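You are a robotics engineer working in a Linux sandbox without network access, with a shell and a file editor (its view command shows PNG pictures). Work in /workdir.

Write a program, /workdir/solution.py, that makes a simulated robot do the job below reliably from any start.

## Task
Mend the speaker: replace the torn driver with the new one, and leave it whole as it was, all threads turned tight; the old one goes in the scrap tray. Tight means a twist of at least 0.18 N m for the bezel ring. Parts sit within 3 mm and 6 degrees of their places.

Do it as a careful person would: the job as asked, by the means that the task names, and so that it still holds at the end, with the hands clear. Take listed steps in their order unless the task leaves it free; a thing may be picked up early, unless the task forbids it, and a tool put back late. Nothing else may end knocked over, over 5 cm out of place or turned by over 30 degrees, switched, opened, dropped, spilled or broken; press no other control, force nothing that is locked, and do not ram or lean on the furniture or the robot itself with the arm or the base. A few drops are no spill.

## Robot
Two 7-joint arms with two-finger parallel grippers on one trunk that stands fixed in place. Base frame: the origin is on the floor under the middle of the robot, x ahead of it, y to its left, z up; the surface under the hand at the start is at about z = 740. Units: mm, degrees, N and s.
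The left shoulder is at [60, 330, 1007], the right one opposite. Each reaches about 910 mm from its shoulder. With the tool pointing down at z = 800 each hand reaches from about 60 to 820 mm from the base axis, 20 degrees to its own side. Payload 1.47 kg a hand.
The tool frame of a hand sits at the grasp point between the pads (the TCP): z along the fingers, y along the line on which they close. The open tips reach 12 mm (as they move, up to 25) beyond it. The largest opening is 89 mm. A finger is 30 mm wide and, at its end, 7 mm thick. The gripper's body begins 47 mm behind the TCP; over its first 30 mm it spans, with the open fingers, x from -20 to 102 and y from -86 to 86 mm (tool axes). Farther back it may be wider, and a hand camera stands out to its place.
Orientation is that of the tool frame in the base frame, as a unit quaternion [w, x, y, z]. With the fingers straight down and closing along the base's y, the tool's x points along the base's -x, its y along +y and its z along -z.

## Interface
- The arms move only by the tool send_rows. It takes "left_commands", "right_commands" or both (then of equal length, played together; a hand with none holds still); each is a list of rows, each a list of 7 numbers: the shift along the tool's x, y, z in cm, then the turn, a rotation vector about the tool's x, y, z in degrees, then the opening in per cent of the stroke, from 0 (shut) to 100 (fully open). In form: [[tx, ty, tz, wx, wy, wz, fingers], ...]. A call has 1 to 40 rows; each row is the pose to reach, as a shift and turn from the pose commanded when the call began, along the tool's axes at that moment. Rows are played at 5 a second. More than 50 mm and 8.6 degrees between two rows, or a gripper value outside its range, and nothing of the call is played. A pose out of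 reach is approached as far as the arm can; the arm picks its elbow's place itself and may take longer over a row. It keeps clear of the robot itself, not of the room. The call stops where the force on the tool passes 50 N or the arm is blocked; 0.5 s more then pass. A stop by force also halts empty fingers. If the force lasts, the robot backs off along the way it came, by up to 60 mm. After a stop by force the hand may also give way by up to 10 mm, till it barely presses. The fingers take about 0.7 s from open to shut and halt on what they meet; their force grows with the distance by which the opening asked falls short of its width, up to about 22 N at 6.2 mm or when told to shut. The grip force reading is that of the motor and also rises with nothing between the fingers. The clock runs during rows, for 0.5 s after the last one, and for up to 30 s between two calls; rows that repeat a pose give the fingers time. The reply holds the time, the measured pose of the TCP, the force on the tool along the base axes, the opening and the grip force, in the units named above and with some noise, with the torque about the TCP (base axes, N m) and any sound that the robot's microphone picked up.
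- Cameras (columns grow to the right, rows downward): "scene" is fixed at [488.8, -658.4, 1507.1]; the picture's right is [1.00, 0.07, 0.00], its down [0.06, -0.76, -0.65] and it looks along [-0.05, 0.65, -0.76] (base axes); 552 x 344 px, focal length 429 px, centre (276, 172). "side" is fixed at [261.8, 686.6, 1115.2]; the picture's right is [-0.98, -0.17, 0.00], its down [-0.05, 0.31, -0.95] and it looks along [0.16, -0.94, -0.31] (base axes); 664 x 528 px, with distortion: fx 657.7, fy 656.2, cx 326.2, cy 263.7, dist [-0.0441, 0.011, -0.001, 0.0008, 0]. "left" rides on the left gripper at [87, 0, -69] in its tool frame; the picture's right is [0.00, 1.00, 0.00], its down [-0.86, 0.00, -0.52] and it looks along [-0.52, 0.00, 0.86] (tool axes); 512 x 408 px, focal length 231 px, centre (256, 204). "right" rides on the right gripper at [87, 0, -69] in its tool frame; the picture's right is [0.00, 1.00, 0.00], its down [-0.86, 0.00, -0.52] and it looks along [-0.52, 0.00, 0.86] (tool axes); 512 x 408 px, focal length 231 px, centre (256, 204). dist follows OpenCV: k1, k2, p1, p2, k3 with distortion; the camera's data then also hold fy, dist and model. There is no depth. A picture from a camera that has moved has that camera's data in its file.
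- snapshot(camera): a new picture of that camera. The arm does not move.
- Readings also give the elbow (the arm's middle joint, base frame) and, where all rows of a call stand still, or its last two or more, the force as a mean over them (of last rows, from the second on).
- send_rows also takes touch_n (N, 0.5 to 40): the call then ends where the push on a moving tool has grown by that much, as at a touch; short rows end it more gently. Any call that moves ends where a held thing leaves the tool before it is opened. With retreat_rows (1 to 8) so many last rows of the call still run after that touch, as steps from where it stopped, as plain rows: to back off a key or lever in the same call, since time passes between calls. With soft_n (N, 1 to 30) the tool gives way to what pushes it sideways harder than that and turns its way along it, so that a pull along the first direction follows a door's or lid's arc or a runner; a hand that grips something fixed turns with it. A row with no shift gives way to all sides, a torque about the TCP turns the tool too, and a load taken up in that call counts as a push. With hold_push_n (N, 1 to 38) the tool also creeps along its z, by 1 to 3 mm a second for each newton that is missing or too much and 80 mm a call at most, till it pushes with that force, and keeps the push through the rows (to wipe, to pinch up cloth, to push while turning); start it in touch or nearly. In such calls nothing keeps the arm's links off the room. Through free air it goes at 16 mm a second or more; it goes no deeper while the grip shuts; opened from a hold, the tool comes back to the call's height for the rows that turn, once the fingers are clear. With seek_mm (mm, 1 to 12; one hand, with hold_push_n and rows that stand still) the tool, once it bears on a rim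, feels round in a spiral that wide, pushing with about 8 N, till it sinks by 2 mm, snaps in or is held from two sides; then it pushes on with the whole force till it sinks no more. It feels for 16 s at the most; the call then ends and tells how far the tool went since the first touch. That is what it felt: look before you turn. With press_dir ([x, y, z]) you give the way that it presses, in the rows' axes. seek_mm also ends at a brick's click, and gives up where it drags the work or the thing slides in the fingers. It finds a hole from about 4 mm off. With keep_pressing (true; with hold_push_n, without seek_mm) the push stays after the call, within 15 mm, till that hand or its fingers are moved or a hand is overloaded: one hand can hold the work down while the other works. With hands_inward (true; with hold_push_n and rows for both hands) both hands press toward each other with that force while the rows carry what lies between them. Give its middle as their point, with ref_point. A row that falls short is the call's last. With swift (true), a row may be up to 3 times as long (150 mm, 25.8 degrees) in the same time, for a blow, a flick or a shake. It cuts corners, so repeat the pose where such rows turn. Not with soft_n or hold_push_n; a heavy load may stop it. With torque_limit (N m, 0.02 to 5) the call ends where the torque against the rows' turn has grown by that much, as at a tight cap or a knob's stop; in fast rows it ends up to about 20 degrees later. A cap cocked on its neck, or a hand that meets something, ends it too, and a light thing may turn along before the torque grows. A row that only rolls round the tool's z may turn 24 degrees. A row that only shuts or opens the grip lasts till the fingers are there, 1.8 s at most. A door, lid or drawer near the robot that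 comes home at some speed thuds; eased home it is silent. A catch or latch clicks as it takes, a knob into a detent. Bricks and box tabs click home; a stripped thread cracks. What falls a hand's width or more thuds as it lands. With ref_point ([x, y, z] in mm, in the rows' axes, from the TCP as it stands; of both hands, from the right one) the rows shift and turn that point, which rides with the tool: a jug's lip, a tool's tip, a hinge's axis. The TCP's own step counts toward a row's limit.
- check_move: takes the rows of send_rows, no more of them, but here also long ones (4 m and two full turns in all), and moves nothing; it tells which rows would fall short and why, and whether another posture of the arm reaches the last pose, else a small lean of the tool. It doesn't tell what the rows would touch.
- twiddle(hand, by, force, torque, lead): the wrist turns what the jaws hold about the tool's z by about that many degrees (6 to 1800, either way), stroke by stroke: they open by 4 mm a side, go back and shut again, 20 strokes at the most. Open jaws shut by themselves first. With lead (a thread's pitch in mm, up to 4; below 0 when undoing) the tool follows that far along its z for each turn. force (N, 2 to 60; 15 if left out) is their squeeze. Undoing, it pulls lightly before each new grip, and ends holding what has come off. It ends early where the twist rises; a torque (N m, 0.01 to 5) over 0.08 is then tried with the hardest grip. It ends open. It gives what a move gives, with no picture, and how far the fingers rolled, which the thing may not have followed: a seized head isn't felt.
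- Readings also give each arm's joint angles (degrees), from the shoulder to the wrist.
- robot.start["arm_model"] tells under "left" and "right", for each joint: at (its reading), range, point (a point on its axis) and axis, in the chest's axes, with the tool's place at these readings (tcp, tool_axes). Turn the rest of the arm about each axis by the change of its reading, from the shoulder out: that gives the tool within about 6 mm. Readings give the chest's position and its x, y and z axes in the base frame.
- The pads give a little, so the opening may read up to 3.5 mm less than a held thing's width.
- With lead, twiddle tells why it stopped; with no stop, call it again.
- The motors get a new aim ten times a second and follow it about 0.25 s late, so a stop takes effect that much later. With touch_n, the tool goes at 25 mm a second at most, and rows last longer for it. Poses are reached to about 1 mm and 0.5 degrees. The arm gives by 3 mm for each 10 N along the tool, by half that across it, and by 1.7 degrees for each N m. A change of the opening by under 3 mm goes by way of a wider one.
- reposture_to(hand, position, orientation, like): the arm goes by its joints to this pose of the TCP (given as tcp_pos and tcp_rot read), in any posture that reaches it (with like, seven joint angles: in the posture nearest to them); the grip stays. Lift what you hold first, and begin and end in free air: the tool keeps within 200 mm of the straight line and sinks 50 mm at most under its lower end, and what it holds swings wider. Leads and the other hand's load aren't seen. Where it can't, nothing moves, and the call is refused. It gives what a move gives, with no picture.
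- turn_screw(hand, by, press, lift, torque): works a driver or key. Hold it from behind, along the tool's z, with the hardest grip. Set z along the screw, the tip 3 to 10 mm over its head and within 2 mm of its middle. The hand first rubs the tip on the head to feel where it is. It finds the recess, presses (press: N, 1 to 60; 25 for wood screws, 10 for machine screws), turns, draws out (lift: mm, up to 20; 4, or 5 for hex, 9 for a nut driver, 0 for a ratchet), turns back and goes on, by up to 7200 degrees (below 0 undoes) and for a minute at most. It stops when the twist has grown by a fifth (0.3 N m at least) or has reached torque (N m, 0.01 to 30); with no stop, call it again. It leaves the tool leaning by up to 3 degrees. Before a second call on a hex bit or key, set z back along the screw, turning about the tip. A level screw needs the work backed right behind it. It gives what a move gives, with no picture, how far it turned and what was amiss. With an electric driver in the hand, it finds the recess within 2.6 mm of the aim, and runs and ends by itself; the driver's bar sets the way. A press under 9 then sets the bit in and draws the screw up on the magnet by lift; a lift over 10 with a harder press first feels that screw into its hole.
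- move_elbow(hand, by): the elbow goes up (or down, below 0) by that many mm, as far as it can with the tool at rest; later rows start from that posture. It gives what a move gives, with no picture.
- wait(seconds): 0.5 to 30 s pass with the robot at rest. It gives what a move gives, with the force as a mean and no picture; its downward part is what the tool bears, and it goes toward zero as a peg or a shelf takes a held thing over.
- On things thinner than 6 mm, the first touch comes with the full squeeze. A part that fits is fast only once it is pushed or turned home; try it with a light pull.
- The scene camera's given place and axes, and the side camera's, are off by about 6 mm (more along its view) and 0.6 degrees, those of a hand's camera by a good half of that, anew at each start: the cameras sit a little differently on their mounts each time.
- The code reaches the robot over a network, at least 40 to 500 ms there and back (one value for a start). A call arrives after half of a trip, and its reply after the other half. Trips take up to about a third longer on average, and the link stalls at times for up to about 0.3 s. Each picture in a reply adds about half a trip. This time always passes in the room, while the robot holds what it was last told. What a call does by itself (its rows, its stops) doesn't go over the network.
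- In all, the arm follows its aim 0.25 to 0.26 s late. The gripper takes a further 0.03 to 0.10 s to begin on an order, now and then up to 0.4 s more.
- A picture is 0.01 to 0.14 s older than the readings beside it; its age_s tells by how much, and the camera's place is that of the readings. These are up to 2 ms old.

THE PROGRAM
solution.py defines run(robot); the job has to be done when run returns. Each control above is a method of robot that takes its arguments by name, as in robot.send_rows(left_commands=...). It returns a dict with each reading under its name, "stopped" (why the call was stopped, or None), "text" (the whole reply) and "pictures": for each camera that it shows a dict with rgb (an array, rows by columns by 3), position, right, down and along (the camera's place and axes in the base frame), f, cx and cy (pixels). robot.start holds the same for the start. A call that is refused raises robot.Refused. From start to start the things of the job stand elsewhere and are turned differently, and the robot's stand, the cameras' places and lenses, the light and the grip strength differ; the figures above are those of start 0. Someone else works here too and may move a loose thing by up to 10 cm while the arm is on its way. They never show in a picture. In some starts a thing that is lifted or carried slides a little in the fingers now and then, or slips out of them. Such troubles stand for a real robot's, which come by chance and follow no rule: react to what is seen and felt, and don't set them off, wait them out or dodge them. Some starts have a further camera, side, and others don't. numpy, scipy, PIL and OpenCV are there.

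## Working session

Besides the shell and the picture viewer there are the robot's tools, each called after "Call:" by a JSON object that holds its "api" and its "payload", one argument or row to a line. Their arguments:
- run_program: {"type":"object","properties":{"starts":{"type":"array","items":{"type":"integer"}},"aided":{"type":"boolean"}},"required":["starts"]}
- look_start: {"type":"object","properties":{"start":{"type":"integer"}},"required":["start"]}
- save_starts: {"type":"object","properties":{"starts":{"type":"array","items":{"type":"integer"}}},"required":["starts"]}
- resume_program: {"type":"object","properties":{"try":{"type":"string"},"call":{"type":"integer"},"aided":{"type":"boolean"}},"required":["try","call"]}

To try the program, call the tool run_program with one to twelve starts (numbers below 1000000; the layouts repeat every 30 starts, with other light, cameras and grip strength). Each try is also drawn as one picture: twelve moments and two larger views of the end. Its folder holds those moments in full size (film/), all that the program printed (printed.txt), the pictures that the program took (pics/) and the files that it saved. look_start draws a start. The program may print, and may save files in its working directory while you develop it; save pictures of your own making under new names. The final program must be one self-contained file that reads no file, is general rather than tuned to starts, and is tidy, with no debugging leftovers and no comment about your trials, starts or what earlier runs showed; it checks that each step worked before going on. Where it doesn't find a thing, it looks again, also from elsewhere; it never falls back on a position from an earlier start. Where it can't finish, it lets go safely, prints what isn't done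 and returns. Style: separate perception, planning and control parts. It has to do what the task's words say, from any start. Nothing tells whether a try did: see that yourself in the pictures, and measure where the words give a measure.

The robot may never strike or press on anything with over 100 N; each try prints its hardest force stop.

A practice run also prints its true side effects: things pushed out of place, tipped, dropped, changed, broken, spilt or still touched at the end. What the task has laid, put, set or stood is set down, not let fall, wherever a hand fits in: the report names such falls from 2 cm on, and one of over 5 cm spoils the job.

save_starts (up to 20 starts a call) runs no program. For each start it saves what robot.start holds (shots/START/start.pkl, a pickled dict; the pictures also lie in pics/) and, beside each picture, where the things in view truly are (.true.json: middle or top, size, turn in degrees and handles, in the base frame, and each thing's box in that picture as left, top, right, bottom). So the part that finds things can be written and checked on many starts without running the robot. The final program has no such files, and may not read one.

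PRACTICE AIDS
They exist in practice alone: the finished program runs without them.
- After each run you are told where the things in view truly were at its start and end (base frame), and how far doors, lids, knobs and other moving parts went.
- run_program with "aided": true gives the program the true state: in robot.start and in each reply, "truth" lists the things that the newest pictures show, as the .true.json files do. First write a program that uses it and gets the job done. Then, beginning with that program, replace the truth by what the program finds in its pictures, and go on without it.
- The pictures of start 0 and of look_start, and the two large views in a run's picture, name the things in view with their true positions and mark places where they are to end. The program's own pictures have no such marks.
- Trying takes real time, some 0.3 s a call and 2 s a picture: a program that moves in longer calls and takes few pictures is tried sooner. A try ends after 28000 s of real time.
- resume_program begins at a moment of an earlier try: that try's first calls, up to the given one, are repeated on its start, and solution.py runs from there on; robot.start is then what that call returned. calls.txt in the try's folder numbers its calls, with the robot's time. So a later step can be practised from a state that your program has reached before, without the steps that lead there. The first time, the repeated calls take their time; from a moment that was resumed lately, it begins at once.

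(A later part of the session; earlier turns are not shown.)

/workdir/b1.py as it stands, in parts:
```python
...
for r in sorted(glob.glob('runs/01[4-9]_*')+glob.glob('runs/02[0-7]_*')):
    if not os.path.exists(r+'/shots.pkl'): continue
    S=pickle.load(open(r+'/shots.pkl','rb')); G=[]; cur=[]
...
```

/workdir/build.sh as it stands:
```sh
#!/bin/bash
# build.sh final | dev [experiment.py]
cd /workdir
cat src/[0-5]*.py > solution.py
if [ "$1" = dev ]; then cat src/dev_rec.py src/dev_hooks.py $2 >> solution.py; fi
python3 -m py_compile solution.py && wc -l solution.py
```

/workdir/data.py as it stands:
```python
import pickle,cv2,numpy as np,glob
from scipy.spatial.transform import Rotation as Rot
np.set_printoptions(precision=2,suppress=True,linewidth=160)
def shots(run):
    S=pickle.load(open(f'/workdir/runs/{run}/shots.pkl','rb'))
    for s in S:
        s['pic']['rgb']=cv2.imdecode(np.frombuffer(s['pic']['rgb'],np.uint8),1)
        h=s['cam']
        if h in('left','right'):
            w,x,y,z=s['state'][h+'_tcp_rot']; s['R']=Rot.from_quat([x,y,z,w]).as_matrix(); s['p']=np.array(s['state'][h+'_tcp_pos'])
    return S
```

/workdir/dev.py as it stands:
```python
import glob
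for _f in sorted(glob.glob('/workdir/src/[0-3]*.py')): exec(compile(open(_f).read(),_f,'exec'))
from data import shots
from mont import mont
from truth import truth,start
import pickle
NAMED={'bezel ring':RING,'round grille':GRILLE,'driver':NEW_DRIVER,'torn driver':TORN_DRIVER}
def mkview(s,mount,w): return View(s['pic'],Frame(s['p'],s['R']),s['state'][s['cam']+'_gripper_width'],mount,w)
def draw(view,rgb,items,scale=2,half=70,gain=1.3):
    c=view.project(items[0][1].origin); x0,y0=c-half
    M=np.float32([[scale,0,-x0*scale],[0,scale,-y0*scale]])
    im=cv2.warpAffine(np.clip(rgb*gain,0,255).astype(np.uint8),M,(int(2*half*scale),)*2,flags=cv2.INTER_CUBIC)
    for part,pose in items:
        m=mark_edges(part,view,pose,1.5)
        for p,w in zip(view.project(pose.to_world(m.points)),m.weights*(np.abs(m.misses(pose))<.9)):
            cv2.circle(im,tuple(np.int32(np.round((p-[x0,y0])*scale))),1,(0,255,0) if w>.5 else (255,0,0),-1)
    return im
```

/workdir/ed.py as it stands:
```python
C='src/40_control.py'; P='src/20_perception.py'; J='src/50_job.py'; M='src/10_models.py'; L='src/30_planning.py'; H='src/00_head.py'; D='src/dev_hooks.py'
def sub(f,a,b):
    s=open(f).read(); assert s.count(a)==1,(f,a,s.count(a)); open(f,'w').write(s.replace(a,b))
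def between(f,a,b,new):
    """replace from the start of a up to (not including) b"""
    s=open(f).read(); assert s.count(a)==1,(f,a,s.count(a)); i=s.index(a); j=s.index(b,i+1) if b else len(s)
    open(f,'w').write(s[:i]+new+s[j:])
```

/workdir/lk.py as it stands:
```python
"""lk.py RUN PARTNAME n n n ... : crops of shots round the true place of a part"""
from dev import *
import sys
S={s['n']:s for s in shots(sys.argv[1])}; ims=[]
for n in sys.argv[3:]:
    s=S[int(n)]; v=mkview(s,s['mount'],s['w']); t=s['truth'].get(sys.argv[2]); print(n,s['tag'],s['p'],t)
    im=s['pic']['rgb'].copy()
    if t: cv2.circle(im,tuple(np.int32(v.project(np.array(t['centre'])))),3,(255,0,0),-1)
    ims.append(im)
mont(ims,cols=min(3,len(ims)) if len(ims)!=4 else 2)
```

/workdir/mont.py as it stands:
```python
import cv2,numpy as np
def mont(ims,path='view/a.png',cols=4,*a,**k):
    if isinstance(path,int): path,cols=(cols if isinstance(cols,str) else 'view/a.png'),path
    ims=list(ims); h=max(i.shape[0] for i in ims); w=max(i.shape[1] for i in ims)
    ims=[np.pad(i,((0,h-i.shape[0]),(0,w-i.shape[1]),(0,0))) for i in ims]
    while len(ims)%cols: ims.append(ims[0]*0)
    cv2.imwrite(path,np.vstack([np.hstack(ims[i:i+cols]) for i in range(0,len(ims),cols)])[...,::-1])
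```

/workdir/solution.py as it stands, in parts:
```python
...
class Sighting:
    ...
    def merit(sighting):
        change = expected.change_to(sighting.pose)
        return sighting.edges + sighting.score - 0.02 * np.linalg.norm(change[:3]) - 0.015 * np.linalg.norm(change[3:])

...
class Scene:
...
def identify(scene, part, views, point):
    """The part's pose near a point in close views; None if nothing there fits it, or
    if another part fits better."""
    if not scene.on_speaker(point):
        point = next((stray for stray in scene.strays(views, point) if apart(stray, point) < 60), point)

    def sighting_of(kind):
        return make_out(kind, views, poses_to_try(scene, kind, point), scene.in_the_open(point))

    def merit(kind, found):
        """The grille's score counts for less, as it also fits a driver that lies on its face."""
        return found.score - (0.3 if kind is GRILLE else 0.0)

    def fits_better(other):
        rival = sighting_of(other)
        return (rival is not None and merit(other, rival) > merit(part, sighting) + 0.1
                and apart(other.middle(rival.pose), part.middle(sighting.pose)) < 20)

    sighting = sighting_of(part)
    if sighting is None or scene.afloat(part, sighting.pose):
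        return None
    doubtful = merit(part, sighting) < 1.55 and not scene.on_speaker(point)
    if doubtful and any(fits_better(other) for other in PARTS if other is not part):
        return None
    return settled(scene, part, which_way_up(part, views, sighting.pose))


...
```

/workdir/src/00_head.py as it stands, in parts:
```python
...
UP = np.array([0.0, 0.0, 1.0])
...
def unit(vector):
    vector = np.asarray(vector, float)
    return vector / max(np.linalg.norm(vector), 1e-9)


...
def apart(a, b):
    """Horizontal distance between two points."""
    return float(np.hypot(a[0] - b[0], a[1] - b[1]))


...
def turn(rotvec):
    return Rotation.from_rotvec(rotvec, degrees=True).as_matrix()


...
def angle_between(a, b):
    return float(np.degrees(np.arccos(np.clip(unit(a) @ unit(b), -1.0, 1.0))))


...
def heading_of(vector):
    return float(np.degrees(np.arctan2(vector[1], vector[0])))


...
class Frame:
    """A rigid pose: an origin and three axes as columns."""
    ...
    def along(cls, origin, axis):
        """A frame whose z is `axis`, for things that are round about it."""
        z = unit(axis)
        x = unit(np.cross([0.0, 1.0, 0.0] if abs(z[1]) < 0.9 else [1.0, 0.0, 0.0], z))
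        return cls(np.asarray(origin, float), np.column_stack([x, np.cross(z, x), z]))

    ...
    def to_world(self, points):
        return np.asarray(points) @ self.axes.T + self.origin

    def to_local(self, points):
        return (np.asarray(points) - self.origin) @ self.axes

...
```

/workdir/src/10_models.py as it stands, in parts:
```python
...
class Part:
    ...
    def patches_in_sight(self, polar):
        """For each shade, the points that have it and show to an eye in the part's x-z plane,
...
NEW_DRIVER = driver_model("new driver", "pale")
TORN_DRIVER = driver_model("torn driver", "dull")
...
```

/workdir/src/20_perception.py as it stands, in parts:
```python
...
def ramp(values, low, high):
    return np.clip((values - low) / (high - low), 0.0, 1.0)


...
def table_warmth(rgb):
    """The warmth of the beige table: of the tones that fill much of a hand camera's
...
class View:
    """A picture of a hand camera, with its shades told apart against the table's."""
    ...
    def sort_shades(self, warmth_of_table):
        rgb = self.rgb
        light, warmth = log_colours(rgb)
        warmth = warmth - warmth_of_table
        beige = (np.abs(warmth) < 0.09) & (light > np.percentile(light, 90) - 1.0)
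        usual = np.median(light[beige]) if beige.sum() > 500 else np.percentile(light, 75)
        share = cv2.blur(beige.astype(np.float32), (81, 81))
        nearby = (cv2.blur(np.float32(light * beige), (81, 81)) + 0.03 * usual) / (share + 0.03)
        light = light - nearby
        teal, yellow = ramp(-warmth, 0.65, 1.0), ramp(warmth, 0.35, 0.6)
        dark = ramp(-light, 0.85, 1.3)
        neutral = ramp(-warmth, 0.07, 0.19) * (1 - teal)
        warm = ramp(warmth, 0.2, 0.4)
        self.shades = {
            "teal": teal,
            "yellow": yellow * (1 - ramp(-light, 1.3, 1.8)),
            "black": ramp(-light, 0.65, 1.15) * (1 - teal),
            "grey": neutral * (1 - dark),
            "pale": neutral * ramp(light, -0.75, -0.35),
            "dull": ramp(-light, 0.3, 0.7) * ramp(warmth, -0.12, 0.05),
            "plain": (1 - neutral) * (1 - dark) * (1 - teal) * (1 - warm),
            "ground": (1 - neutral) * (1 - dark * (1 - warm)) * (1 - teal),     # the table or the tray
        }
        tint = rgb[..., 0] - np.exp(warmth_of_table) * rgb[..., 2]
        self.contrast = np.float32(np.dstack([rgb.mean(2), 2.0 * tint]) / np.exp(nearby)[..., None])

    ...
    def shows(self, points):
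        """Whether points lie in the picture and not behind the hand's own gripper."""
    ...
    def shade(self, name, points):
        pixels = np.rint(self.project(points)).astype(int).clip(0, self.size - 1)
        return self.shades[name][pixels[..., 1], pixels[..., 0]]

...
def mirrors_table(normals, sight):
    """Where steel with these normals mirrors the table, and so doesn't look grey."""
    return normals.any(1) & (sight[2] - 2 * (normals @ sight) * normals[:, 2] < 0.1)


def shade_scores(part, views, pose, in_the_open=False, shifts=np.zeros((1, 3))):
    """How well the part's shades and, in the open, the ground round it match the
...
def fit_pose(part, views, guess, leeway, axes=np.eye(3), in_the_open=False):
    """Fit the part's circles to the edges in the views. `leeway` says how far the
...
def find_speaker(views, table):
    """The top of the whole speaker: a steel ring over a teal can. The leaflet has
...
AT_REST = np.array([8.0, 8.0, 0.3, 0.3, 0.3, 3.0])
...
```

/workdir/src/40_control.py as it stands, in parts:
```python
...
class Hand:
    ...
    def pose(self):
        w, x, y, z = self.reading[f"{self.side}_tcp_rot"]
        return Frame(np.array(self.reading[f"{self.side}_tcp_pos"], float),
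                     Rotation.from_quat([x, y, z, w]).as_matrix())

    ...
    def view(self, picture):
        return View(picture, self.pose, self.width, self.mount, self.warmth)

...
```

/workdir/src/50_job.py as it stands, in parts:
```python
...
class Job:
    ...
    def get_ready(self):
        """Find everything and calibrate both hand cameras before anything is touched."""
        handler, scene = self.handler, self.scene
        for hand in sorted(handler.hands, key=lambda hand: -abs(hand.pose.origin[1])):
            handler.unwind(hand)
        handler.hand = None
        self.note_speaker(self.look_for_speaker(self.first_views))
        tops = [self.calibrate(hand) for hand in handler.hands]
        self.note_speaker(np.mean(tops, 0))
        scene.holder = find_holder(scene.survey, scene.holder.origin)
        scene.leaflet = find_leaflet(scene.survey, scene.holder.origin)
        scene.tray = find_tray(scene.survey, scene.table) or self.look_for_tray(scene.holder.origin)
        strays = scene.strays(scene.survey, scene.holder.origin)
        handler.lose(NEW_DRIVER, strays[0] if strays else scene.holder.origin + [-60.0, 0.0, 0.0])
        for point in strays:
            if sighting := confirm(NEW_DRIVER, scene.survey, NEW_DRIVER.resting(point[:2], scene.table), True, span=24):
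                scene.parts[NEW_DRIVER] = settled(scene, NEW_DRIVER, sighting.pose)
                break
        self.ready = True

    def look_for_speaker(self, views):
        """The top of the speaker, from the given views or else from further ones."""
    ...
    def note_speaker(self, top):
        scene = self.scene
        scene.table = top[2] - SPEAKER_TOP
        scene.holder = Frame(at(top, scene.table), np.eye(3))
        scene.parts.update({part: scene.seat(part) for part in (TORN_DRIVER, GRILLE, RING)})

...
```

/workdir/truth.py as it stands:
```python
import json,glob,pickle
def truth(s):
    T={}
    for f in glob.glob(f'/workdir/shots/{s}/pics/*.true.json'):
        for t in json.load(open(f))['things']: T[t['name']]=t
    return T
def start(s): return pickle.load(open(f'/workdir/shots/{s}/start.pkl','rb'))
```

```bash
cd /workdir && cat > b5.py <<'E'
from dev import *
import json,os
for n in sorted(map(int,os.listdir('shots'))):
    st=pickle.load(open(f'shots/{n}/start.pkl','rb')); V=[];W=[]
    for h in ('left','right'):
        w,x,y,z=st[h+'_tcp_rot']; W.append(table_warmth(st['pictures'][h]['rgb']))
        V.append(View(st['pictures'][h],Frame(np.array(st[h+'_tcp_pos']),Rotation.from_quat([x,y,z,w]).as_matrix()),88.9,np.zeros(6),W[-1]))
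    c=None
    for f in glob.glob(f'shots/{n}/pics/*.true.json'):
        t=json.load(open(f)); t=t if isinstance(t,list) else t['things']
        for x in t:
            if x['name']=='bezel ring': c=np.array(x['centre'])
    s=find_speaker(V,740.)
    if s is None or c is None or apart(s.pose.origin,c)>9 or s.shades<.74: print(n,np.round(W,2),c, s and (s.pose.origin-c,round(s.edges,2),round(s.shades,2)))
E
python3 b5.py; python3 lk.py 024_start47 "torn driver" 329; grep "^\[329" runs/024_start47/log.txt;  grep -h "confirm.*torn driver" runs/02[3-8]*/log.txt | grep "758.0" | sed -E 's/.* e([0-9.]+) s([0-9.]+)\).*/\2 \1/' | sort | head -12 | tr '\n' ';'
```

```text
6 [0.22 0.2 ] [410. -60. 820.] (array([-3.28, -1.31, 11.28]), 0.65, 0.74)
1034 [0.28 0.23] [410. -60. 820.] (array([-4.7 ,  0.46,  9.22]), 0.59, 0.73)
329 look_over  [359.6 114.5 957.4] {'name': 'torn driver', 'centre': [352.0, 114.0, 758.0], 'size': [48.0, 48.0, 28.0], 'yaw': -90.0, 'tilt': 0, 'foot_top_z': [744.0, 772.0]}
[329 695s]     confirm S(F([352.3 113.9 772.3] t0.4 h-178) e0.98 s0.55) torn driver mid [352.4 113.9 758.3] TRUE [352.0, 114.0, 758.0] t0 0.1s
0.55 0.98;0.57 0.93;0.59 0.95;0.59 0.98;0.60 0.93;0.60 0.95;0.60 0.95;0.60 0.97;0.61 0.91;0.61 0.95;0.62 0.90;0.62 0.93;
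```

```bash
cd /workdir && cat > b6.py <<'E'
from dev import *
import os
def parts(part,view,pose):
    x, y, z = pose.to_local(view.camera.origin)
    facing = Frame(pose.origin, pose.axes @ turn(heading_of([x, y]) * UP))
    o={}
    for k,g in part.patches_in_sight(3 * round(angle_between([x, y, z], UP) / 3)).items():
        p=facing.to_world(g[:,:3]); ok=view.shows(p)&~mirrors_table(g[:,3:]@facing.axes.T,unit(pose.origin-view.camera.origin))
        if ok.sum()>=4: o[k]=(int(ok.sum()),round(float(view.shade(k,p[ok]).mean()),2))
    return o
R=[]
for r in sorted(glob.glob('runs/02[3-8]_*')):
    if not os.path.exists(r+'/shots.pkl'): continue
    S=shots(r[5:]); S=[s for s in S if s['tag'].startswith('look_over')]
    if not S or 'torn driver' not in S[-1]['truth']: continue
    s=S[-1]; v=mkview(s,s['mount'],s['w']); pose=Frame.along(np.array(s['truth']['torn driver']['centre'])+[0,0,14.3],UP)
    f=fit_pose(TORN_DRIVER,[v],pose,AT_REST,in_the_open=True); R.append((f.shades,r[5:],parts(TORN_DRIVER,v,f.pose),draw(v,s['pic']['rgb'],[(TORN_DRIVER,f.pose)],4,32,1.0)))
R.sort(key=lambda r:r[0])
for r in R[:8]+R[-2:]: print(round(r[0],2),r[1],r[2])
mont([r[3] for r in R[:8]+R[-2:]],cols=5)
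E
python3 b6.py
```

```text
0.55 024_start47 {'black': (46, 0.63), 'dull': (32, 0.21), 'ground': (32, 1.0)}
0.58 023_start38 {'black': (46, 0.69), 'dull': (32, 0.22), 'ground': (32, 1.0)}
0.59 025_start46 {'black': (46, 0.64), 'dull': (32, 0.29), 'ground': (32, 1.0)}
0.59 025_start42 {'black': (46, 0.7), 'dull': (32, 0.24), 'ground': (32, 1.0)}
0.6 023_start31 {'black': (48, 0.65), 'dull': (32, 0.3), 'ground': (32, 1.0)}
0.6 023_start35 {'black': (48, 0.7), 'dull': (32, 0.26), 'ground': (32, 1.0)}
0.6 023_start40 {'black': (46, 0.66), 'dull': (32, 0.3), 'ground': (32, 1.0)}
0.6 023_start32 {'black': (46, 0.69), 'dull': (32, 0.28), 'ground': (32, 1.0)}
0.95 023_start33 {'black': (48, 0.93), 'dull': (32, 0.93), 'ground': (32, 1.0)}
0.95 028_start93 {'black': (46, 0.92), 'dull': (32, 0.96), 'ground': (32, 1.0)}
```

View /workdir/view/a.png

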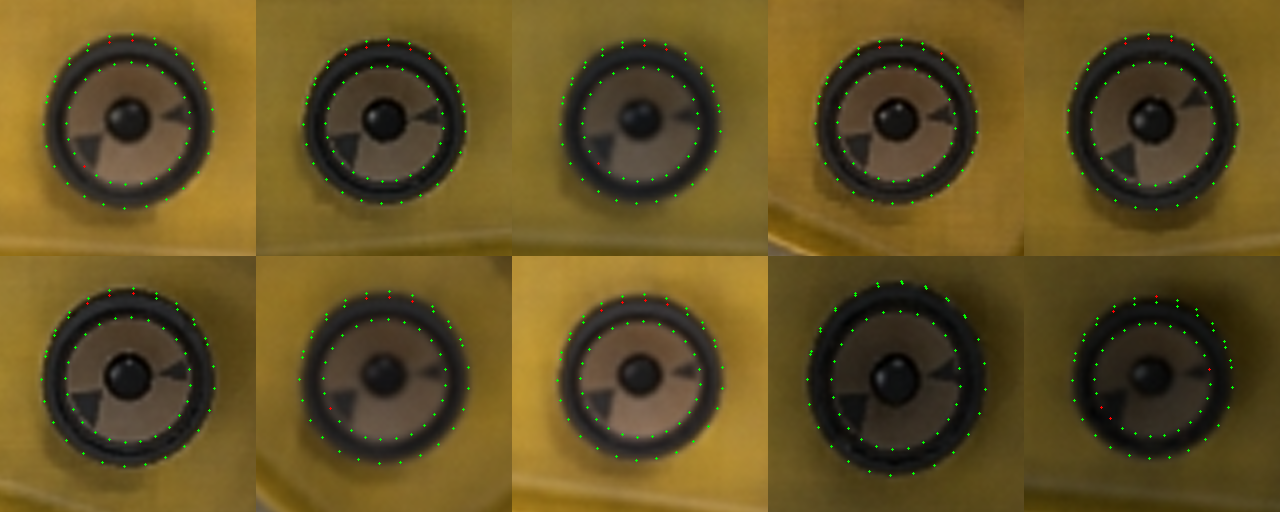

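```bash
cd /workdir && cat > b7.py <<'E'
from dev import *
import os,collections
R=collections.defaultdict(list)
for r in sorted(glob.glob('runs/02[578]_*')):
    if not os.path.exists(r+'/shots.pkl'): continue
    for s in shots(r[5:]):
        for name in ('driver','torn driver'):
            if name in s['truth'] and s['truth'][name]['tilt']==0 and (s['tag']=='reach_for '+NAMED[name].name or (name[0]=='t' and s['tag'].startswith('look_over'))):
                v=mkview(s,s['mount'],s['w']); pose=Frame.along(np.array(s['truth'][name]['centre'])+[0,0,14.3],UP)
                for p in (NEW_DRIVER,TORN_DRIVER):
                    R[name,s['tag'][:9],p.name].append(shade_scores(p,[v],pose,pose.origin[2]<800)[0])
for k,v in sorted(R.items()): print(k,len(v),np.percentile(v,[0,10,50,90,100]))
E
python3 b7.py; python3 - <<'E'
from ed import *
sub(P,'"dull": ramp(-light, 0.3, 0.7)','"dull": ramp(-light, 0.1, 0.45)')
sub(J,'''        self.note_speaker(self.look_for_speaker(self.first_views))
''','''        views, self.first_views = self.first_views, []      # a second attempt looks anew
        self.note_speaker(self.look_for_speaker(views))
''')
E
echo; python3 b7.py
```

```text
('driver', 'reach_for', 'new driver') 39 [0.91 0.94 0.95 0.97 0.97]
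('driver', 'reach_for', 'torn driver') 39 [0.53 0.55 0.57 0.58 0.59]
('torn driver', 'look_over', 'new driver') 36 [0.47 0.49 0.51 0.54 0.59]
('torn driver', 'look_over', 'torn driver') 36 [0.58 0.62 0.66 0.77 0.96]
('torn driver', 'reach_for', 'new driver') 36 [0.4  0.45 0.47 0.48 0.48]
('torn driver', 'reach_for', 'torn driver') 36 [0.68 0.79 0.85 0.93 0.94]

('driver', 'reach_for', 'new driver') 39 [0.91 0.94 0.95 0.97 0.97]
('driver', 'reach_for', 'torn driver') 39 [0.53 0.55 0.57 0.58 0.59]
('torn driver', 'look_over', 'new driver') 36 [0.47 0.49 0.51 0.54 0.59]
('torn driver', 'look_over', 'torn driver') 36 [0.78 0.79 0.82 0.88 0.96]
('torn driver', 'reach_for', 'new driver') 36 [0.4  0.45 0.47 0.48 0.48]
('torn driver', 'reach_for', 'torn driver') 36 [0.83 0.89 0.92 0.93 0.94]
```

```bash
cd /workdir && python3 - <<'E'
from ed import *
sub(L,'merit(part, sighting) < 1.55','merit(part, sighting) < 1.65')
E
./build.sh final && awk 'length>120' solution.py | wc -l; python3 -m pyflakes solution.py 2>&1 | head; md5sum solution.py
```

```text
1908 solution.py
0
python3.13: No module named pyflakes
2392b22e0fa8b0df4a2cf271423817c3  solution.py
```

Call:
{"api": "run_program", "payload": {
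  "starts": [95,96,97,98,99,100,101,102,103,104,105,106]
}}

```text
start 95: the program ran to its end; ended at 645 s after 295 calls; force stops 0; side effects: none; picture: runs/032_start95/film.png
truly, at the start (base frame, mm): driver middle [423.0, -263.0, 754.0], turned -140.0 degrees; round grille middle [410.0, 40.0, 828.0], turned -90.0 degrees; bezel ring middle [410.0, 40.0, 820.0], turned -90.0 degrees; torn driver middle [410.0, 40.0, 810.0], turned -90.0 degrees; can scrap top [349.0, 270.0, 744.0], turned -99.0 degrees; leaflet middle [711.0, -25.0, 873.0], turned -102.0 degrees; scrap tray middle [349.0, 270.0, 752.0], turned -99.0 degrees
truly, at the end (base frame, mm): driver middle [410.0, 41.0, 810.0], turned -139.0 degrees; round grille middle [409.0, 40.0, 828.0], turned -91.0 degrees; bezel ring middle [410.0, 40.0, 820.0], turned -115.0 degrees; torn driver middle [349.0, 275.0, 758.0], turned -75.0 degrees; can scrap top [349.0, 275.0, 744.0], turned -101.0 degrees; spider ring middle [320.0, -500.0, 746.0], turned -90.0 degrees; woofer cone middle [480.0, -550.0, 755.0], turned -90.0 degrees; scrap tray middle [349.0, 275.0, 752.0], turned -101.0 degrees; voice coil middle [310.0, -620.0, 769.0], turned -90.0 degrees
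Setback: the torn driver slipped out of the fingers.
The speaker is mended.

start 96: the program ran to its end; ended at 510 s after 223 calls; force stops 0; side effects: none; picture: runs/032_start96/film.png
truly, at the start (base frame, mm): driver middle [467.0, -173.0, 754.0], turned -88.0 degrees; round grille middle [410.0, -60.0, 828.0], turned -90.0 degrees; bezel ring middle [410.0, -60.0, 820.0], turned -90.0 degrees; torn driver middle [410.0, -60.0, 810.0], turned -90.0 degrees; can scrap top [439.0, 151.0, 744.0], turned -51.0 degrees; scrap tray middle [439.0, 151.0, 752.0], turned -51.0 degrees; leaflet middle [691.0, -97.0, 873.0], turned -94.0 degrees
truly, at the end (base frame, mm): driver middle [410.0, -60.0, 810.0], turned -88.0 degrees; round grille middle [410.0, -61.0, 828.0], turned -90.0 degrees; bezel ring middle [410.0, -60.0, 820.0], turned -117.0 degrees; torn driver middle [439.0, 150.0, 758.0], turned -90.0 degrees; can scrap top [439.0, 151.0, 744.0], turned -51.0 degrees; spider ring middle [320.0, -600.0, 746.0], turned -90.0 degrees; woofer cone middle [480.0, -650.0, 755.0], turned -90.0 degrees; voice coil middle [310.0, -720.0, 769.0], turned -90.0 degrees; scrap tray middle [439.0, 151.0, 752.0], turned -51.0 degrees
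The speaker is mended.

start 97: the program ran to its end; ended at 593 s after 271 calls; force stops 0; side effects: none; picture: runs/032_start97/film.png
truly, at the start (base frame, mm): driver middle [492.0, 123.0, 754.0], turned -105.0 degrees; round grille middle [410.0, 90.0, 828.0], turned -90.0 degrees; bezel ring middle [410.0, 90.0, 820.0], turned -90.0 degrees; torn driver middle [410.0, 90.0, 810.0], turned -90.0 degrees; can scrap top [348.0, 300.0, 744.0], turned -90.0 degrees; scrap tray middle [348.0, 300.0, 752.0], turned -90.0 degrees; leaflet middle [696.0, 62.0, 873.0], turned -73.0 degrees
truly, at the end (base frame, mm): driver middle [410.0, 90.0, 810.0], turned -105.0 degrees; round grille middle [409.0, 90.0, 828.0], turned -90.0 degrees; bezel ring middle [410.0, 90.0, 820.0], turned 69.0 degrees; torn driver middle [348.0, 299.0, 758.0], turned -90.0 degrees; can scrap top [348.0, 300.0, 744.0], turned -90.0 degrees; woofer cone middle [480.0, -500.0, 755.0], turned -90.0 degrees; spider ring middle [320.0, -450.0, 746.0], turned -90.0 degrees; voice coil middle [310.0, -570.0, 769.0], turned -90.0 degrees; scrap tray middle [348.0, 300.0, 752.0], turned -90.0 degrees; woofer frame middle [417.0, -740.0, 782.0], turned -90.0 degrees
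Setback: the grille would not settle in its seat.
The speaker is mended.

start 98: the program ran to its end; ended at 562 s after 220 calls; force stops 0; side effects: none; picture: runs/032_start98/film.png
truly, at the start (base frame, mm): driver middle [558.0, -193.0, 754.0], turned -9.0 degrees; round grille middle [510.0, -60.0, 828.0], turned -90.0 degrees; bezel ring middle [510.0, -60.0, 820.0], turned -90.0 degrees; torn driver middle [510.0, -60.0, 810.0], turned -90.0 degrees; can scrap top [381.0, 135.0, 744.0], turned -74.0 degrees; scrap tray middle [381.0, 135.0, 752.0], turned -74.0 degrees; leaflet middle [784.0, -114.0, 873.0], turned -95.0 degrees
truly, at the end (base frame, mm): driver middle [510.0, -59.0, 810.0], turned -9.0 degrees; round grille middle [510.0, -60.0, 828.0], turned -90.0 degrees; bezel ring middle [510.0, -60.0, 820.0], turned -115.0 degrees; torn driver middle [381.0, 135.0, 758.0], turned -90.0 degrees; can scrap top [381.0, 135.0, 744.0], turned -74.0 degrees; spider ring middle [420.0, -600.0, 746.0], turned -90.0 degrees; voice coil middle [410.0, -720.0, 769.0], turned -90.0 degrees; woofer cone middle [580.0, -650.0, 755.0], turned -90.0 degrees; scrap tray middle [381.0, 135.0, 752.0], turned -74.0 degrees
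The speaker is mended.

start 99: the program ran to its end; ended at 542 s after 221 calls; force stops 0; side effects: none; picture: runs/032_start99/film.png
truly, at the start (base frame, mm): driver middle [516.0, -220.0, 754.0], turned 77.0 degrees; round grille middle [460.0, -60.0, 828.0], turned -90.0 degrees; bezel ring middle [460.0, -60.0, 820.0], turned -90.0 degrees; torn driver middle [460.0, -60.0, 810.0], turned -90.0 degrees; can scrap top [390.0, 151.0, 744.0], turned -93.0 degrees; scrap tray middle [390.0, 151.0, 752.0], turned -93.0 degrees; leaflet middle [747.0, -30.0, 873.0], turned -80.0 degrees
truly, at the end (base frame, mm): driver middle [459.0, -60.0, 810.0], turned 78.0 degrees; round grille middle [460.0, -60.0, 828.0], turned -90.0 degrees; bezel ring middle [460.0, -60.0, 820.0], turned -117.0 degrees; torn driver middle [389.0, 151.0, 758.0], turned -90.0 degrees; can scrap top [390.0, 151.0, 744.0], turned -93.0 degrees; spider ring middle [370.0, -600.0, 746.0], turned -90.0 degrees; woofer cone middle [530.0, -650.0, 755.0], turned -90.0 degrees; voice coil middle [360.0, -720.0, 769.0], turned -90.0 degrees; scrap tray middle [390.0, 151.0, 752.0], turned -93.0 degrees
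The speaker is mended.

start 100: the program ran to its end; ended at 525 s after 224 calls; force stops 0; side effects: none; picture: runs/032_start100/film.png
truly, at the start (base frame, mm): driver middle [532.0, -152.0, 754.0], turned 116.0 degrees; round grille middle [460.0, -10.0, 828.0], turned -90.0 degrees; bezel ring middle [460.0, -10.0, 820.0], turned -90.0 degrees; torn driver middle [460.0, -10.0, 810.0], turned -90.0 degrees; can scrap top [405.0, 230.0, 744.0], turned -126.0 degrees; scrap tray middle [405.0, 230.0, 752.0], turned -126.0 degrees; leaflet middle [733.0, -68.0, 873.0], turned -81.0 degrees
truly, at the end (base frame, mm): driver middle [460.0, -10.0, 810.0], turned 115.0 degrees; round grille middle [460.0, -10.0, 828.0], turned -94.0 degrees; bezel ring middle [460.0, -10.0, 820.0], turned -119.0 degrees; torn driver middle [405.0, 230.0, 758.0], turned -90.0 degrees; can scrap top [405.0, 230.0, 744.0], turned -126.0 degrees; spider ring middle [370.0, -550.0, 746.0], turned -90.0 degrees; scrap tray middle [405.0, 230.0, 752.0], turned -126.0 degrees; woofer cone middle [530.0, -600.0, 755.0], turned -90.0 degrees; voice coil middle [360.0, -670.0, 769.0], turned -90.0 degrees
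The speaker is mended.

start 101: the program ran to its end; ended at 497 s after 220 calls; force stops 0; side effects: none; picture: runs/032_start101/film.png
truly, at the start (base frame, mm): driver middle [489.0, -261.0, 754.0], turned 56.0 degrees; round grille middle [410.0, -60.0, 828.0], turned -90.0 degrees; bezel ring middle [410.0, -60.0, 820.0], turned -90.0 degrees; torn driver middle [410.0, -60.0, 810.0], turned -90.0 degrees; can scrap top [446.0, 194.0, 744.0], turned -70.0 degrees; scrap tray middle [446.0, 194.0, 752.0], turned -70.0 degrees; leaflet middle [691.0, -128.0, 873.0], turned -91.0 degrees
truly, at the end (base frame, mm): driver middle [410.0, -60.0, 810.0], turned 59.0 degrees; round grille middle [410.0, -60.0, 828.0], turned -93.0 degrees; bezel ring middle [410.0, -60.0, 820.0], turned -116.0 degrees; torn driver middle [447.0, 194.0, 758.0], turned -90.0 degrees; can scrap top [446.0, 194.0, 744.0], turned -70.0 degrees; spider ring middle [320.0, -600.0, 746.0], turned -90.0 degrees; woofer cone middle [480.0, -650.0, 755.0], turned -90.0 degrees; scrap tray middle [446.0, 194.0, 752.0], turned -70.0 degrees; voice coil middle [310.0, -720.0, 769.0], turned -90.0 degrees
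The speaker is mended.

start 102: the program ran to its end; ended at 510 s after 212 calls; force stops 0; side effects: none; picture: runs/032_start102/film.png
truly, at the start (base frame, mm): driver middle [538.0, 101.0, 754.0], turned 57.0 degrees; round grille middle [460.0, 40.0, 828.0], turned -90.0 degrees; bezel ring middle [460.0, 40.0, 820.0], turned -90.0 degrees; torn driver middle [460.0, 40.0, 810.0], turned -90.0 degrees; can scrap top [406.0, 295.0, 744.0], turned -107.0 degrees; scrap tray middle [406.0, 295.0, 752.0], turned -107.0 degrees; leaflet middle [759.0, -8.0, 873.0], turned -104.0 degrees
truly, at the end (base frame, mm): driver middle [460.0, 40.0, 810.0], turned 57.0 degrees; round grille middle [460.0, 40.0, 828.0], turned -90.0 degrees; bezel ring middle [460.0, 40.0, 820.0], turned -117.0 degrees; torn driver middle [407.0, 296.0, 758.0], turned -90.0 degrees; can scrap top [406.0, 295.0, 744.0], turned -107.0 degrees; spider ring middle [370.0, -500.0, 746.0], turned -90.0 degrees; scrap tray middle [406.0, 295.0, 752.0], turned -107.0 degrees; voice coil middle [360.0, -620.0, 769.0], turned -90.0 degrees; woofer cone middle [530.0, -550.0, 755.0], turned -90.0 degrees
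The speaker is mended.

start 103: the program ran to its end; ended at 554 s after 260 calls; force stops 0; side effects: none; picture: runs/032_start103/film.png
truly, at the start (base frame, mm): driver middle [468.0, -70.0, 754.0], turned 149.0 degrees; round grille middle [460.0, 90.0, 828.0], turned -90.0 degrees; bezel ring middle [460.0, 90.0, 820.0], turned -90.0 degrees; torn driver middle [460.0, 90.0, 810.0], turned -90.0 degrees; can scrap top [357.0, 336.0, 744.0], turned -86.0 degrees; leaflet middle [773.0, -36.0, 873.0], turned -84.0 degrees; scrap tray middle [357.0, 336.0, 752.0], turned -86.0 degrees
truly, at the end (base frame, mm): driver middle [459.0, 90.0, 810.0], turned 149.0 degrees; round grille middle [460.0, 89.0, 828.0], turned -90.0 degrees; bezel ring middle [460.0, 90.0, 820.0], turned 76.0 degrees; torn driver middle [357.0, 335.0, 758.0], turned -90.0 degrees; can scrap top [357.0, 336.0, 744.0], turned -86.0 degrees; spider ring middle [370.0, -450.0, 746.0], turned -90.0 degrees; voice coil middle [360.0, -570.0, 769.0], turned -90.0 degrees; scrap tray middle [357.0, 336.0, 752.0], turned -86.0 degrees; woofer cone middle [530.0, -500.0, 755.0], turned -90.0 degrees
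Setback: the bezel ring is not where it was.
The speaker is mended.

start 104: the program ran to its end; ended at 553 s after 244 calls; force stops 0; side effects: none; picture: runs/032_start104/film.png
truly, at the start (base frame, mm): driver middle [507.0, -132.0, 754.0], turned -136.0 degrees; round grille middle [410.0, -60.0, 828.0], turned -90.0 degrees; bezel ring middle [410.0, -60.0, 820.0], turned -90.0 degrees; torn driver middle [410.0, -60.0, 810.0], turned -90.0 degrees; can scrap top [330.0, 219.0, 744.0], turned -93.0 degrees; scrap tray middle [330.0, 219.0, 752.0], turned -93.0 degrees; leaflet middle [708.0, 33.0, 873.0], turned -75.0 degrees
truly, at the end (base frame, mm): driver middle [410.0, -60.0, 810.0], turned -133.0 degrees; round grille middle [410.0, -59.0, 828.0], turned -89.0 degrees; bezel ring middle [410.0, -60.0, 820.0], turned -116.0 degrees; torn driver middle [330.0, 220.0, 758.0], turned -90.0 degrees; can scrap top [330.0, 219.0, 744.0], turned -93.0 degrees; spider ring middle [320.0, -600.0, 746.0], turned -90.0 degrees; scrap tray middle [330.0, 219.0, 752.0], turned -93.0 degrees; woofer cone middle [480.0, -650.0, 755.0], turned -90.0 degrees; voice coil middle [310.0, -720.0, 769.0], turned -90.0 degrees
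Setback: the new driver is not where it was.
The speaker is mended.

start 105: the program ran to its end; ended at 534 s after 252 calls; force stops 0; side effects: none; picture: runs/032_start105/film.png
truly, at the start (base frame, mm): driver middle [487.0, -227.0, 754.0], turned -8.0 degrees; round grille middle [460.0, 40.0, 828.0], turned -90.0 degrees; bezel ring middle [460.0, 40.0, 820.0], turned -90.0 degrees; torn driver middle [460.0, 40.0, 810.0], turned -90.0 degrees; can scrap top [513.0, 230.0, 744.0], turned -115.0 degrees; leaflet middle [732.0, -84.0, 873.0], turned -82.0 degrees; scrap tray middle [513.0, 230.0, 752.0], turned -115.0 degrees
truly, at the end (base frame, mm): driver middle [460.0, 41.0, 810.0], turned -8.0 degrees; round grille middle [460.0, 40.0, 828.0], turned -90.0 degrees; bezel ring middle [460.0, 40.0, 820.0], turned -116.0 degrees; torn driver middle [513.0, 229.0, 758.0], turned -90.0 degrees; can scrap top [513.0, 230.0, 744.0], turned -115.0 degrees; spider ring middle [370.0, -500.0, 746.0], turned -90.0 degrees; voice coil middle [360.0, -620.0, 769.0], turned -90.0 degrees; woofer cone middle [530.0, -550.0, 755.0], turned -90.0 degrees; scrap tray middle [513.0, 230.0, 752.0], turned -115.0 degrees
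Setback: the bezel ring is not where it was.
The speaker is mended.

start 106: the program ran to its end; ended at 613 s after 296 calls; force stops 0; side effects: none; picture: runs/032_start106/film.png
truly, at the start (base frame, mm): driver middle [569.0, -194.0, 754.0], turned 119.0 degrees; round grille middle [510.0, -60.0, 828.0], turned -90.0 degrees; bezel ring middle [510.0, -60.0, 820.0], turned -90.0 degrees; torn driver middle [510.0, -60.0, 810.0], turned -90.0 degrees; can scrap top [438.0, 130.0, 744.0], turned -83.0 degrees; scrap tray middle [438.0, 130.0, 752.0], turned -83.0 degrees
truly, at the end (base frame, mm): driver middle [510.0, -60.0, 810.0], turned 118.0 degrees; round grille middle [510.0, -60.0, 828.0], turned -90.0 degrees; bezel ring middle [510.0, -60.0, 820.0], turned -119.0 degrees; torn driver middle [438.0, 131.0, 758.0], turned 56.0 degrees; can scrap top [438.0, 130.0, 744.0], turned -83.0 degrees; spider ring middle [420.0, -600.0, 746.0], turned -90.0 degrees; voice coil middle [410.0, -720.0, 769.0], turned -90.0 degrees; woofer cone middle [580.0, -650.0, 755.0], turned -90.0 degrees
Setback: the torn driver slipped out of the fingers.
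Setback: the torn driver is not where it was.
The speaker is mended.
```

View /workdir/runs/032_start106/film.png

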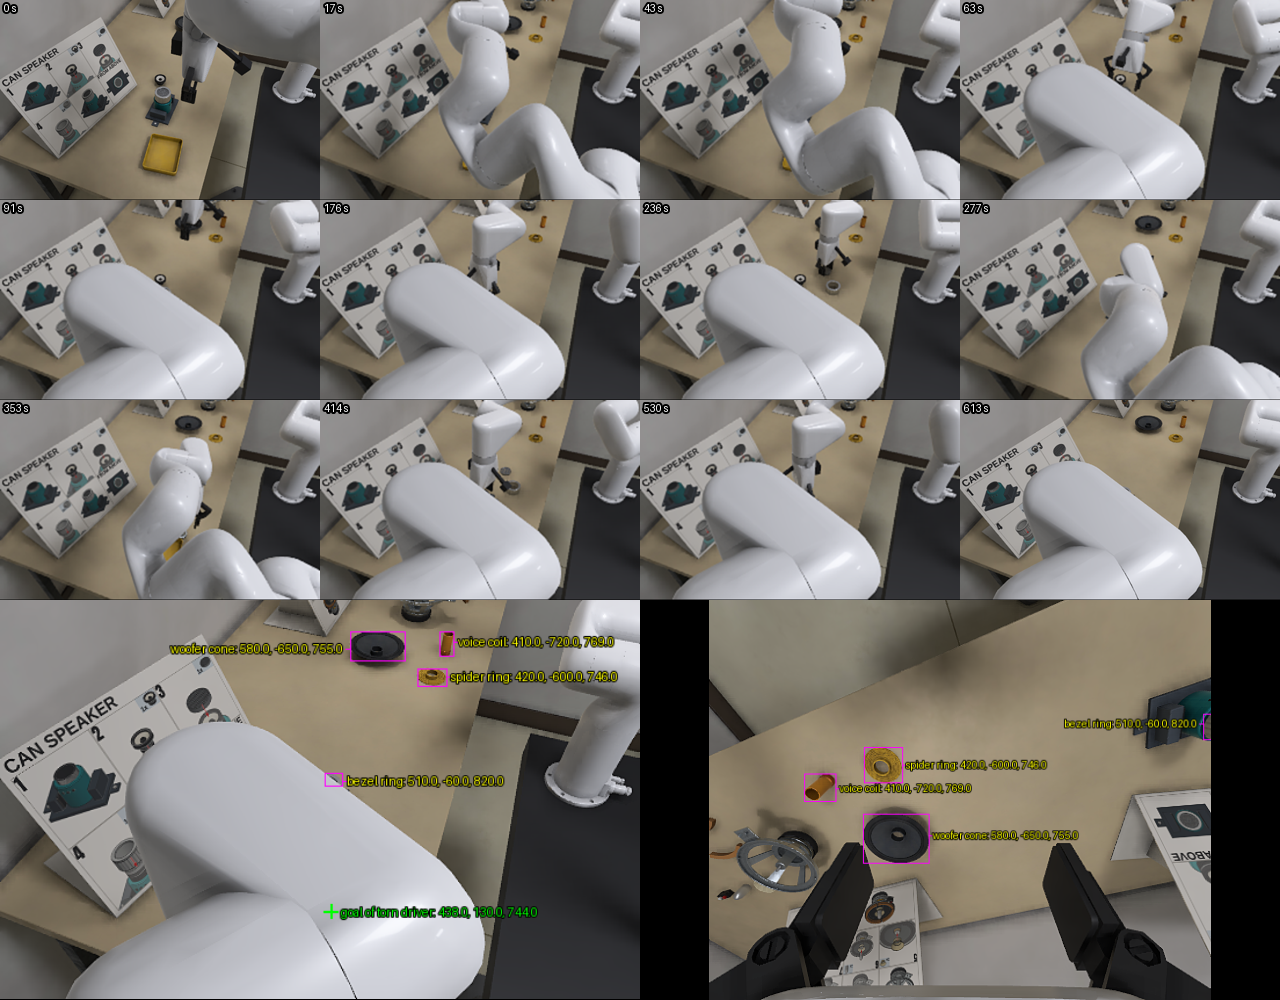

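```bash
cd /workdir && for s in 95 97 106; do echo $s; ls runs/032_start$s/pics | grep png | sed 's/.png//; s/_left/l/; s/_right/r/' | tr '\n' ' '; echo; done
```

```text
95
000l 000r 000_scene 000_side 010l 014l 019l 024l 029l 035l 038l 045r 049r 054r 059r 065r 071r 074r 078r 091r 095r 101r 105r 110r 114r 120r 126l 131l 135l 146l 150l 156l 162l 168l 174l 180l 185l 190l 196l 202l 206l 210l 215l 216l 221l 229r 234r 237r 241r 245r 249r 252r 255r 260r 265r 268r 273r 276r 287r 291r 295r 299r 305r 320r 323r 326r 331l 332l 
97
000l 000r 000_scene 000_side 010l 015l 020l 025l 031l 037l 040l 048r 052r 057r 062r 067r 074r 077r 085l 099l 106l 112l 117l 121l 126l 131l 136l 139l 144l 148l 149l 155l 161l 165l 169l 174l 177l 182l 186l 189l 196l 201l 205l 211l 215l 219l 224l 230l 234l 237l 244l 247l 258l 263l 267l 270l 277l 295l 298l 301l 305l 306l 
106
000l 000r 000_scene 000_side 010l 014l 019l 023l 027l 033l 036l 042r 047r 052r 056r 061r 068r 071r 075r 088r 092r 098r 102r 107r 111r 117r 123l 127l 131l 142l 146l 152l 157l 162l 166l 173l 177l 180l 184l 189l 195l 200l 205l 209l 213l 218l 219l 224l 231r 236r 239r 243r 247r 251r 254r 257r 262r 267r 270r 274r 277r 288r 292r 296r 300r 304r 319r 322r 325r 330l 331l 
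```

```bash
cd /workdir && md5sum solution.py && wc -l solution.py && for s in 95 97 103 104 105 106; do echo "== $s"; cat runs/032_start$s/printed.txt; done; cat pm.py
```

```text
2392b22e0fa8b0df4a2cf271423817c3  solution.py
1908 solution.py
== 95
Setback: the torn driver slipped out of the fingers.
The speaker is mended.
== 97
Setback: the grille would not settle in its seat.
The speaker is mended.
== 103
Setback: the bezel ring is not where it was.
The speaker is mended.
== 104
Setback: the new driver is not where it was.
The speaker is mended.
== 105
Setback: the bezel ring is not where it was.
The speaker is mended.
== 106
Setback: the torn driver slipped out of the fingers.
Setback: the torn driver is not where it was.
The speaker is mended.
import sys,cv2,numpy as np
run=sys.argv[1]; names=sys.argv[2:]
ims=[]
for n in names:
    import glob
    f=glob.glob(f'runs/{run}/pics/{int(n):03d}_*.png')
    f=[x for x in f if 'left' in x or 'right' in x][0]
    im=cv2.imread(f); cv2.putText(im,f.split('/')[-1],(5,20),0,0.6,(0,0,255),2); ims.append(im)
while len(ims)%3: ims.append(ims[0]*0)
cv2.imwrite('view/a.png',np.vstack([np.hstack(ims[i:i+3]) for i in range(0,len(ims),3)]))
```

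```bash
cd /workdir && ls runs/032_start95 && ls runs/032_start95/pics | tr '\n' ' ' && echo && ls runs/032_start106/pics | tr '\n' ' ' && echo && ls runs/032_start97/pics | tr '\n' ' '; grep -n "open(\|np.load\|pickle\|truth\|imwrite\|\.save(" solution.py
```

```text
calls.txt
film
film.png
pics
printed.txt
solution.py
000_left.json 000_left.png 000_right.json 000_right.png 000_scene.json 000_scene.png 000_side.json 000_side.png 010_left.json 010_left.png 014_left.json 014_left.png 019_left.json 019_left.png 024_left.json 024_left.png 029_left.json 029_left.png 035_left.json 035_left.png 038_left.json 038_left.png 045_right.json 045_right.png 049_right.json 049_right.png 054_right.json 054_right.png 059_right.json 059_right.png 065_right.json 065_right.png 071_right.json 071_right.png 074_right.json 074_right.png 078_right.json 078_right.png 091_right.json 091_right.png 095_right.json 095_right.png 101_right.json 101_right.png 105_right.json 105_right.png 110_right.json 110_right.png 114_right.json 114_right.png 120_right.json 120_right.png 126_left.json 126_left.png 131_left.json 131_left.png 135_left.json 135_left.png 146_left.json 146_left.png 150_left.json 150_left.png 156_left.json 156_left.png 162_left.json 162_left.png 168_left.json 168_left.png 174_left.json 174_left.png 180_left.json 180_left.png 185_left.json 185_left.png 190_left.json 190_left.png 196_left.json 196_left.png 202_left.json 202_left.png 206_left.json 206_left.png 210_left.json 210_left.png 215_left.json 215_left.png 216_left.json 216_left.png 221_left.json 221_left.png 229_right.json 229_right.png 234_right.json 234_right.png 237_right.json 237_right.png 241_right.json 241_right.png 245_right.json 245_right.png 249_right.json 249_right.png 252_right.json 252_right.png 255_right.json 255_right.png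 260_right.json 260_right.png 265_right.json 265_right.png 268_right.json 268_right.png 273_right.json 273_right.png 276_right.json 276_right.png 287_right.json 287_right.png 291_right.json 291_right.png 295_right.json 295_right.png 299_right.json 299_right.png 305_right.json 305_right.png 320_right.json 320_right.png 323_right.json 323_right.png 326_right.json 326_right.png 331_left.json 331_left.png 332_left.json 332_left.png 
000_left.json 000_left.png 000_right.json 000_right.png 000_scene.json 000_scene.png 000_side.json 000_side.png 010_left.json 010_left.png 014_left.json 014_left.png 019_left.json 019_left.png 023_left.json 023_left.png 027_left.json 027_left.png 033_left.json 033_left.png 036_left.json 036_left.png 042_right.json 042_right.png 047_right.json 047_right.png 052_right.json 052_right.png 056_right.json 056_right.png 061_right.json 061_right.png 068_right.json 068_right.png 071_right.json 071_right.png 075_right.json 075_right.png 088_right.json 088_right.png 092_right.json 092_right.png 098_right.json 098_right.png 102_right.json 102_right.png 107_right.json 107_right.png 111_right.json 111_right.png 117_right.json 117_right.png 123_left.json 123_left.png 127_left.json 127_left.png 131_left.json 131_left.png 142_left.json 142_left.png 146_left.json 146_left.png 152_left.json 152_left.png 157_left.json 157_left.png 162_left.json 162_left.png 166_left.json 166_left.png 173_left.json 173_left.png 177_left.json 177_left.png 180_left.json 180_left.png 184_left.json 184_left.png 189_left.json 189_left.png 195_left.json 195_left.png 200_left.json 200_left.png 205_left.json 205_left.png 209_left.json 209_left.png 213_left.json 213_left.png 218_left.json 218_left.png 219_left.json 219_left.png 224_left.json 224_left.png 231_right.json 231_right.png 236_right.json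 236_right.png 239_right.json 239_right.png 243_right.json 243_right.png 247_right.json 247_right.png 251_right.json 251_right.png 254_right.json 254_right.png 257_right.json 257_right.png 262_right.json 262_right.png 267_right.json 267_right.png 270_right.json 270_right.png 274_right.json 274_right.png 277_right.json 277_right.png 288_right.json 288_right.png 292_right.json 292_right.png 296_right.json 296_right.png 300_right.json 300_right.png 304_right.json 304_right.png 319_right.json 319_right.png 322_right.json 322_right.png 325_right.json 325_right.png 330_left.json 330_left.png 331_left.json 331_left.png 
000_left.json 000_left.png 000_right.json 000_right.png 000_scene.json 000_scene.png 000_side.json 000_side.png 010_left.json 010_left.png 015_left.json 015_left.png 020_left.json 020_left.png 025_left.json 025_left.png 031_left.json 031_left.png 037_left.json 037_left.png 040_left.json 040_left.png 048_right.json 048_right.png 052_right.json 052_right.png 057_right.json 057_right.png 062_right.json 062_right.png 067_right.json 067_right.png 074_right.json 074_right.png 077_right.json 077_right.png 085_left.json 085_left.png 099_left.json 099_left.png 106_left.json 106_left.png 112_left.json 112_left.png 117_left.json 117_left.png 121_left.json 121_left.png 126_left.json 126_left.png 131_left.json 131_left.png 136_left.json 136_left.png 139_left.json 139_left.png 144_left.json 144_left.png 148_left.json 148_left.png 149_left.json 149_left.png 155_left.json 155_left.png 161_left.json 161_left.png 165_left.json 165_left.png 169_left.json 169_left.png 174_left.json 174_left.png 177_left.json 177_left.png 182_left.json 182_left.png 186_left.json 186_left.png 189_left.json 189_left.png 196_left.json 196_left.png 201_left.json 201_left.png 205_left.json 205_left.png 211_left.json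 211_left.png 215_left.json 215_left.png 219_left.json 219_left.png 224_left.json 224_left.png 230_left.json 230_left.png 234_left.json 234_left.png 237_left.json 237_left.png 244_left.json 244_left.png 247_left.json 247_left.png 258_left.json 258_left.png 263_left.json 263_left.png 267_left.json 267_left.png 270_left.json 270_left.png 277_left.json 277_left.png 295_left.json 295_left.png 298_left.json 298_left.png 301_left.json 301_left.png 305_left.json 305_left.png 306_left.json 306_left.png 814:        return self.in_the_open(middle) and pose.origin[2] - part.underside(pose.tilt) > self.floor(middle)[2] + 15
816:    def in_the_open(self, point):
1031:        return make_out(kind, views, poses_to_try(scene, kind, point), scene.in_the_open(point))
1402:        sighting = confirm(part, [self.hand.look()], pose, self.scene.in_the_open(pose.origin))
```

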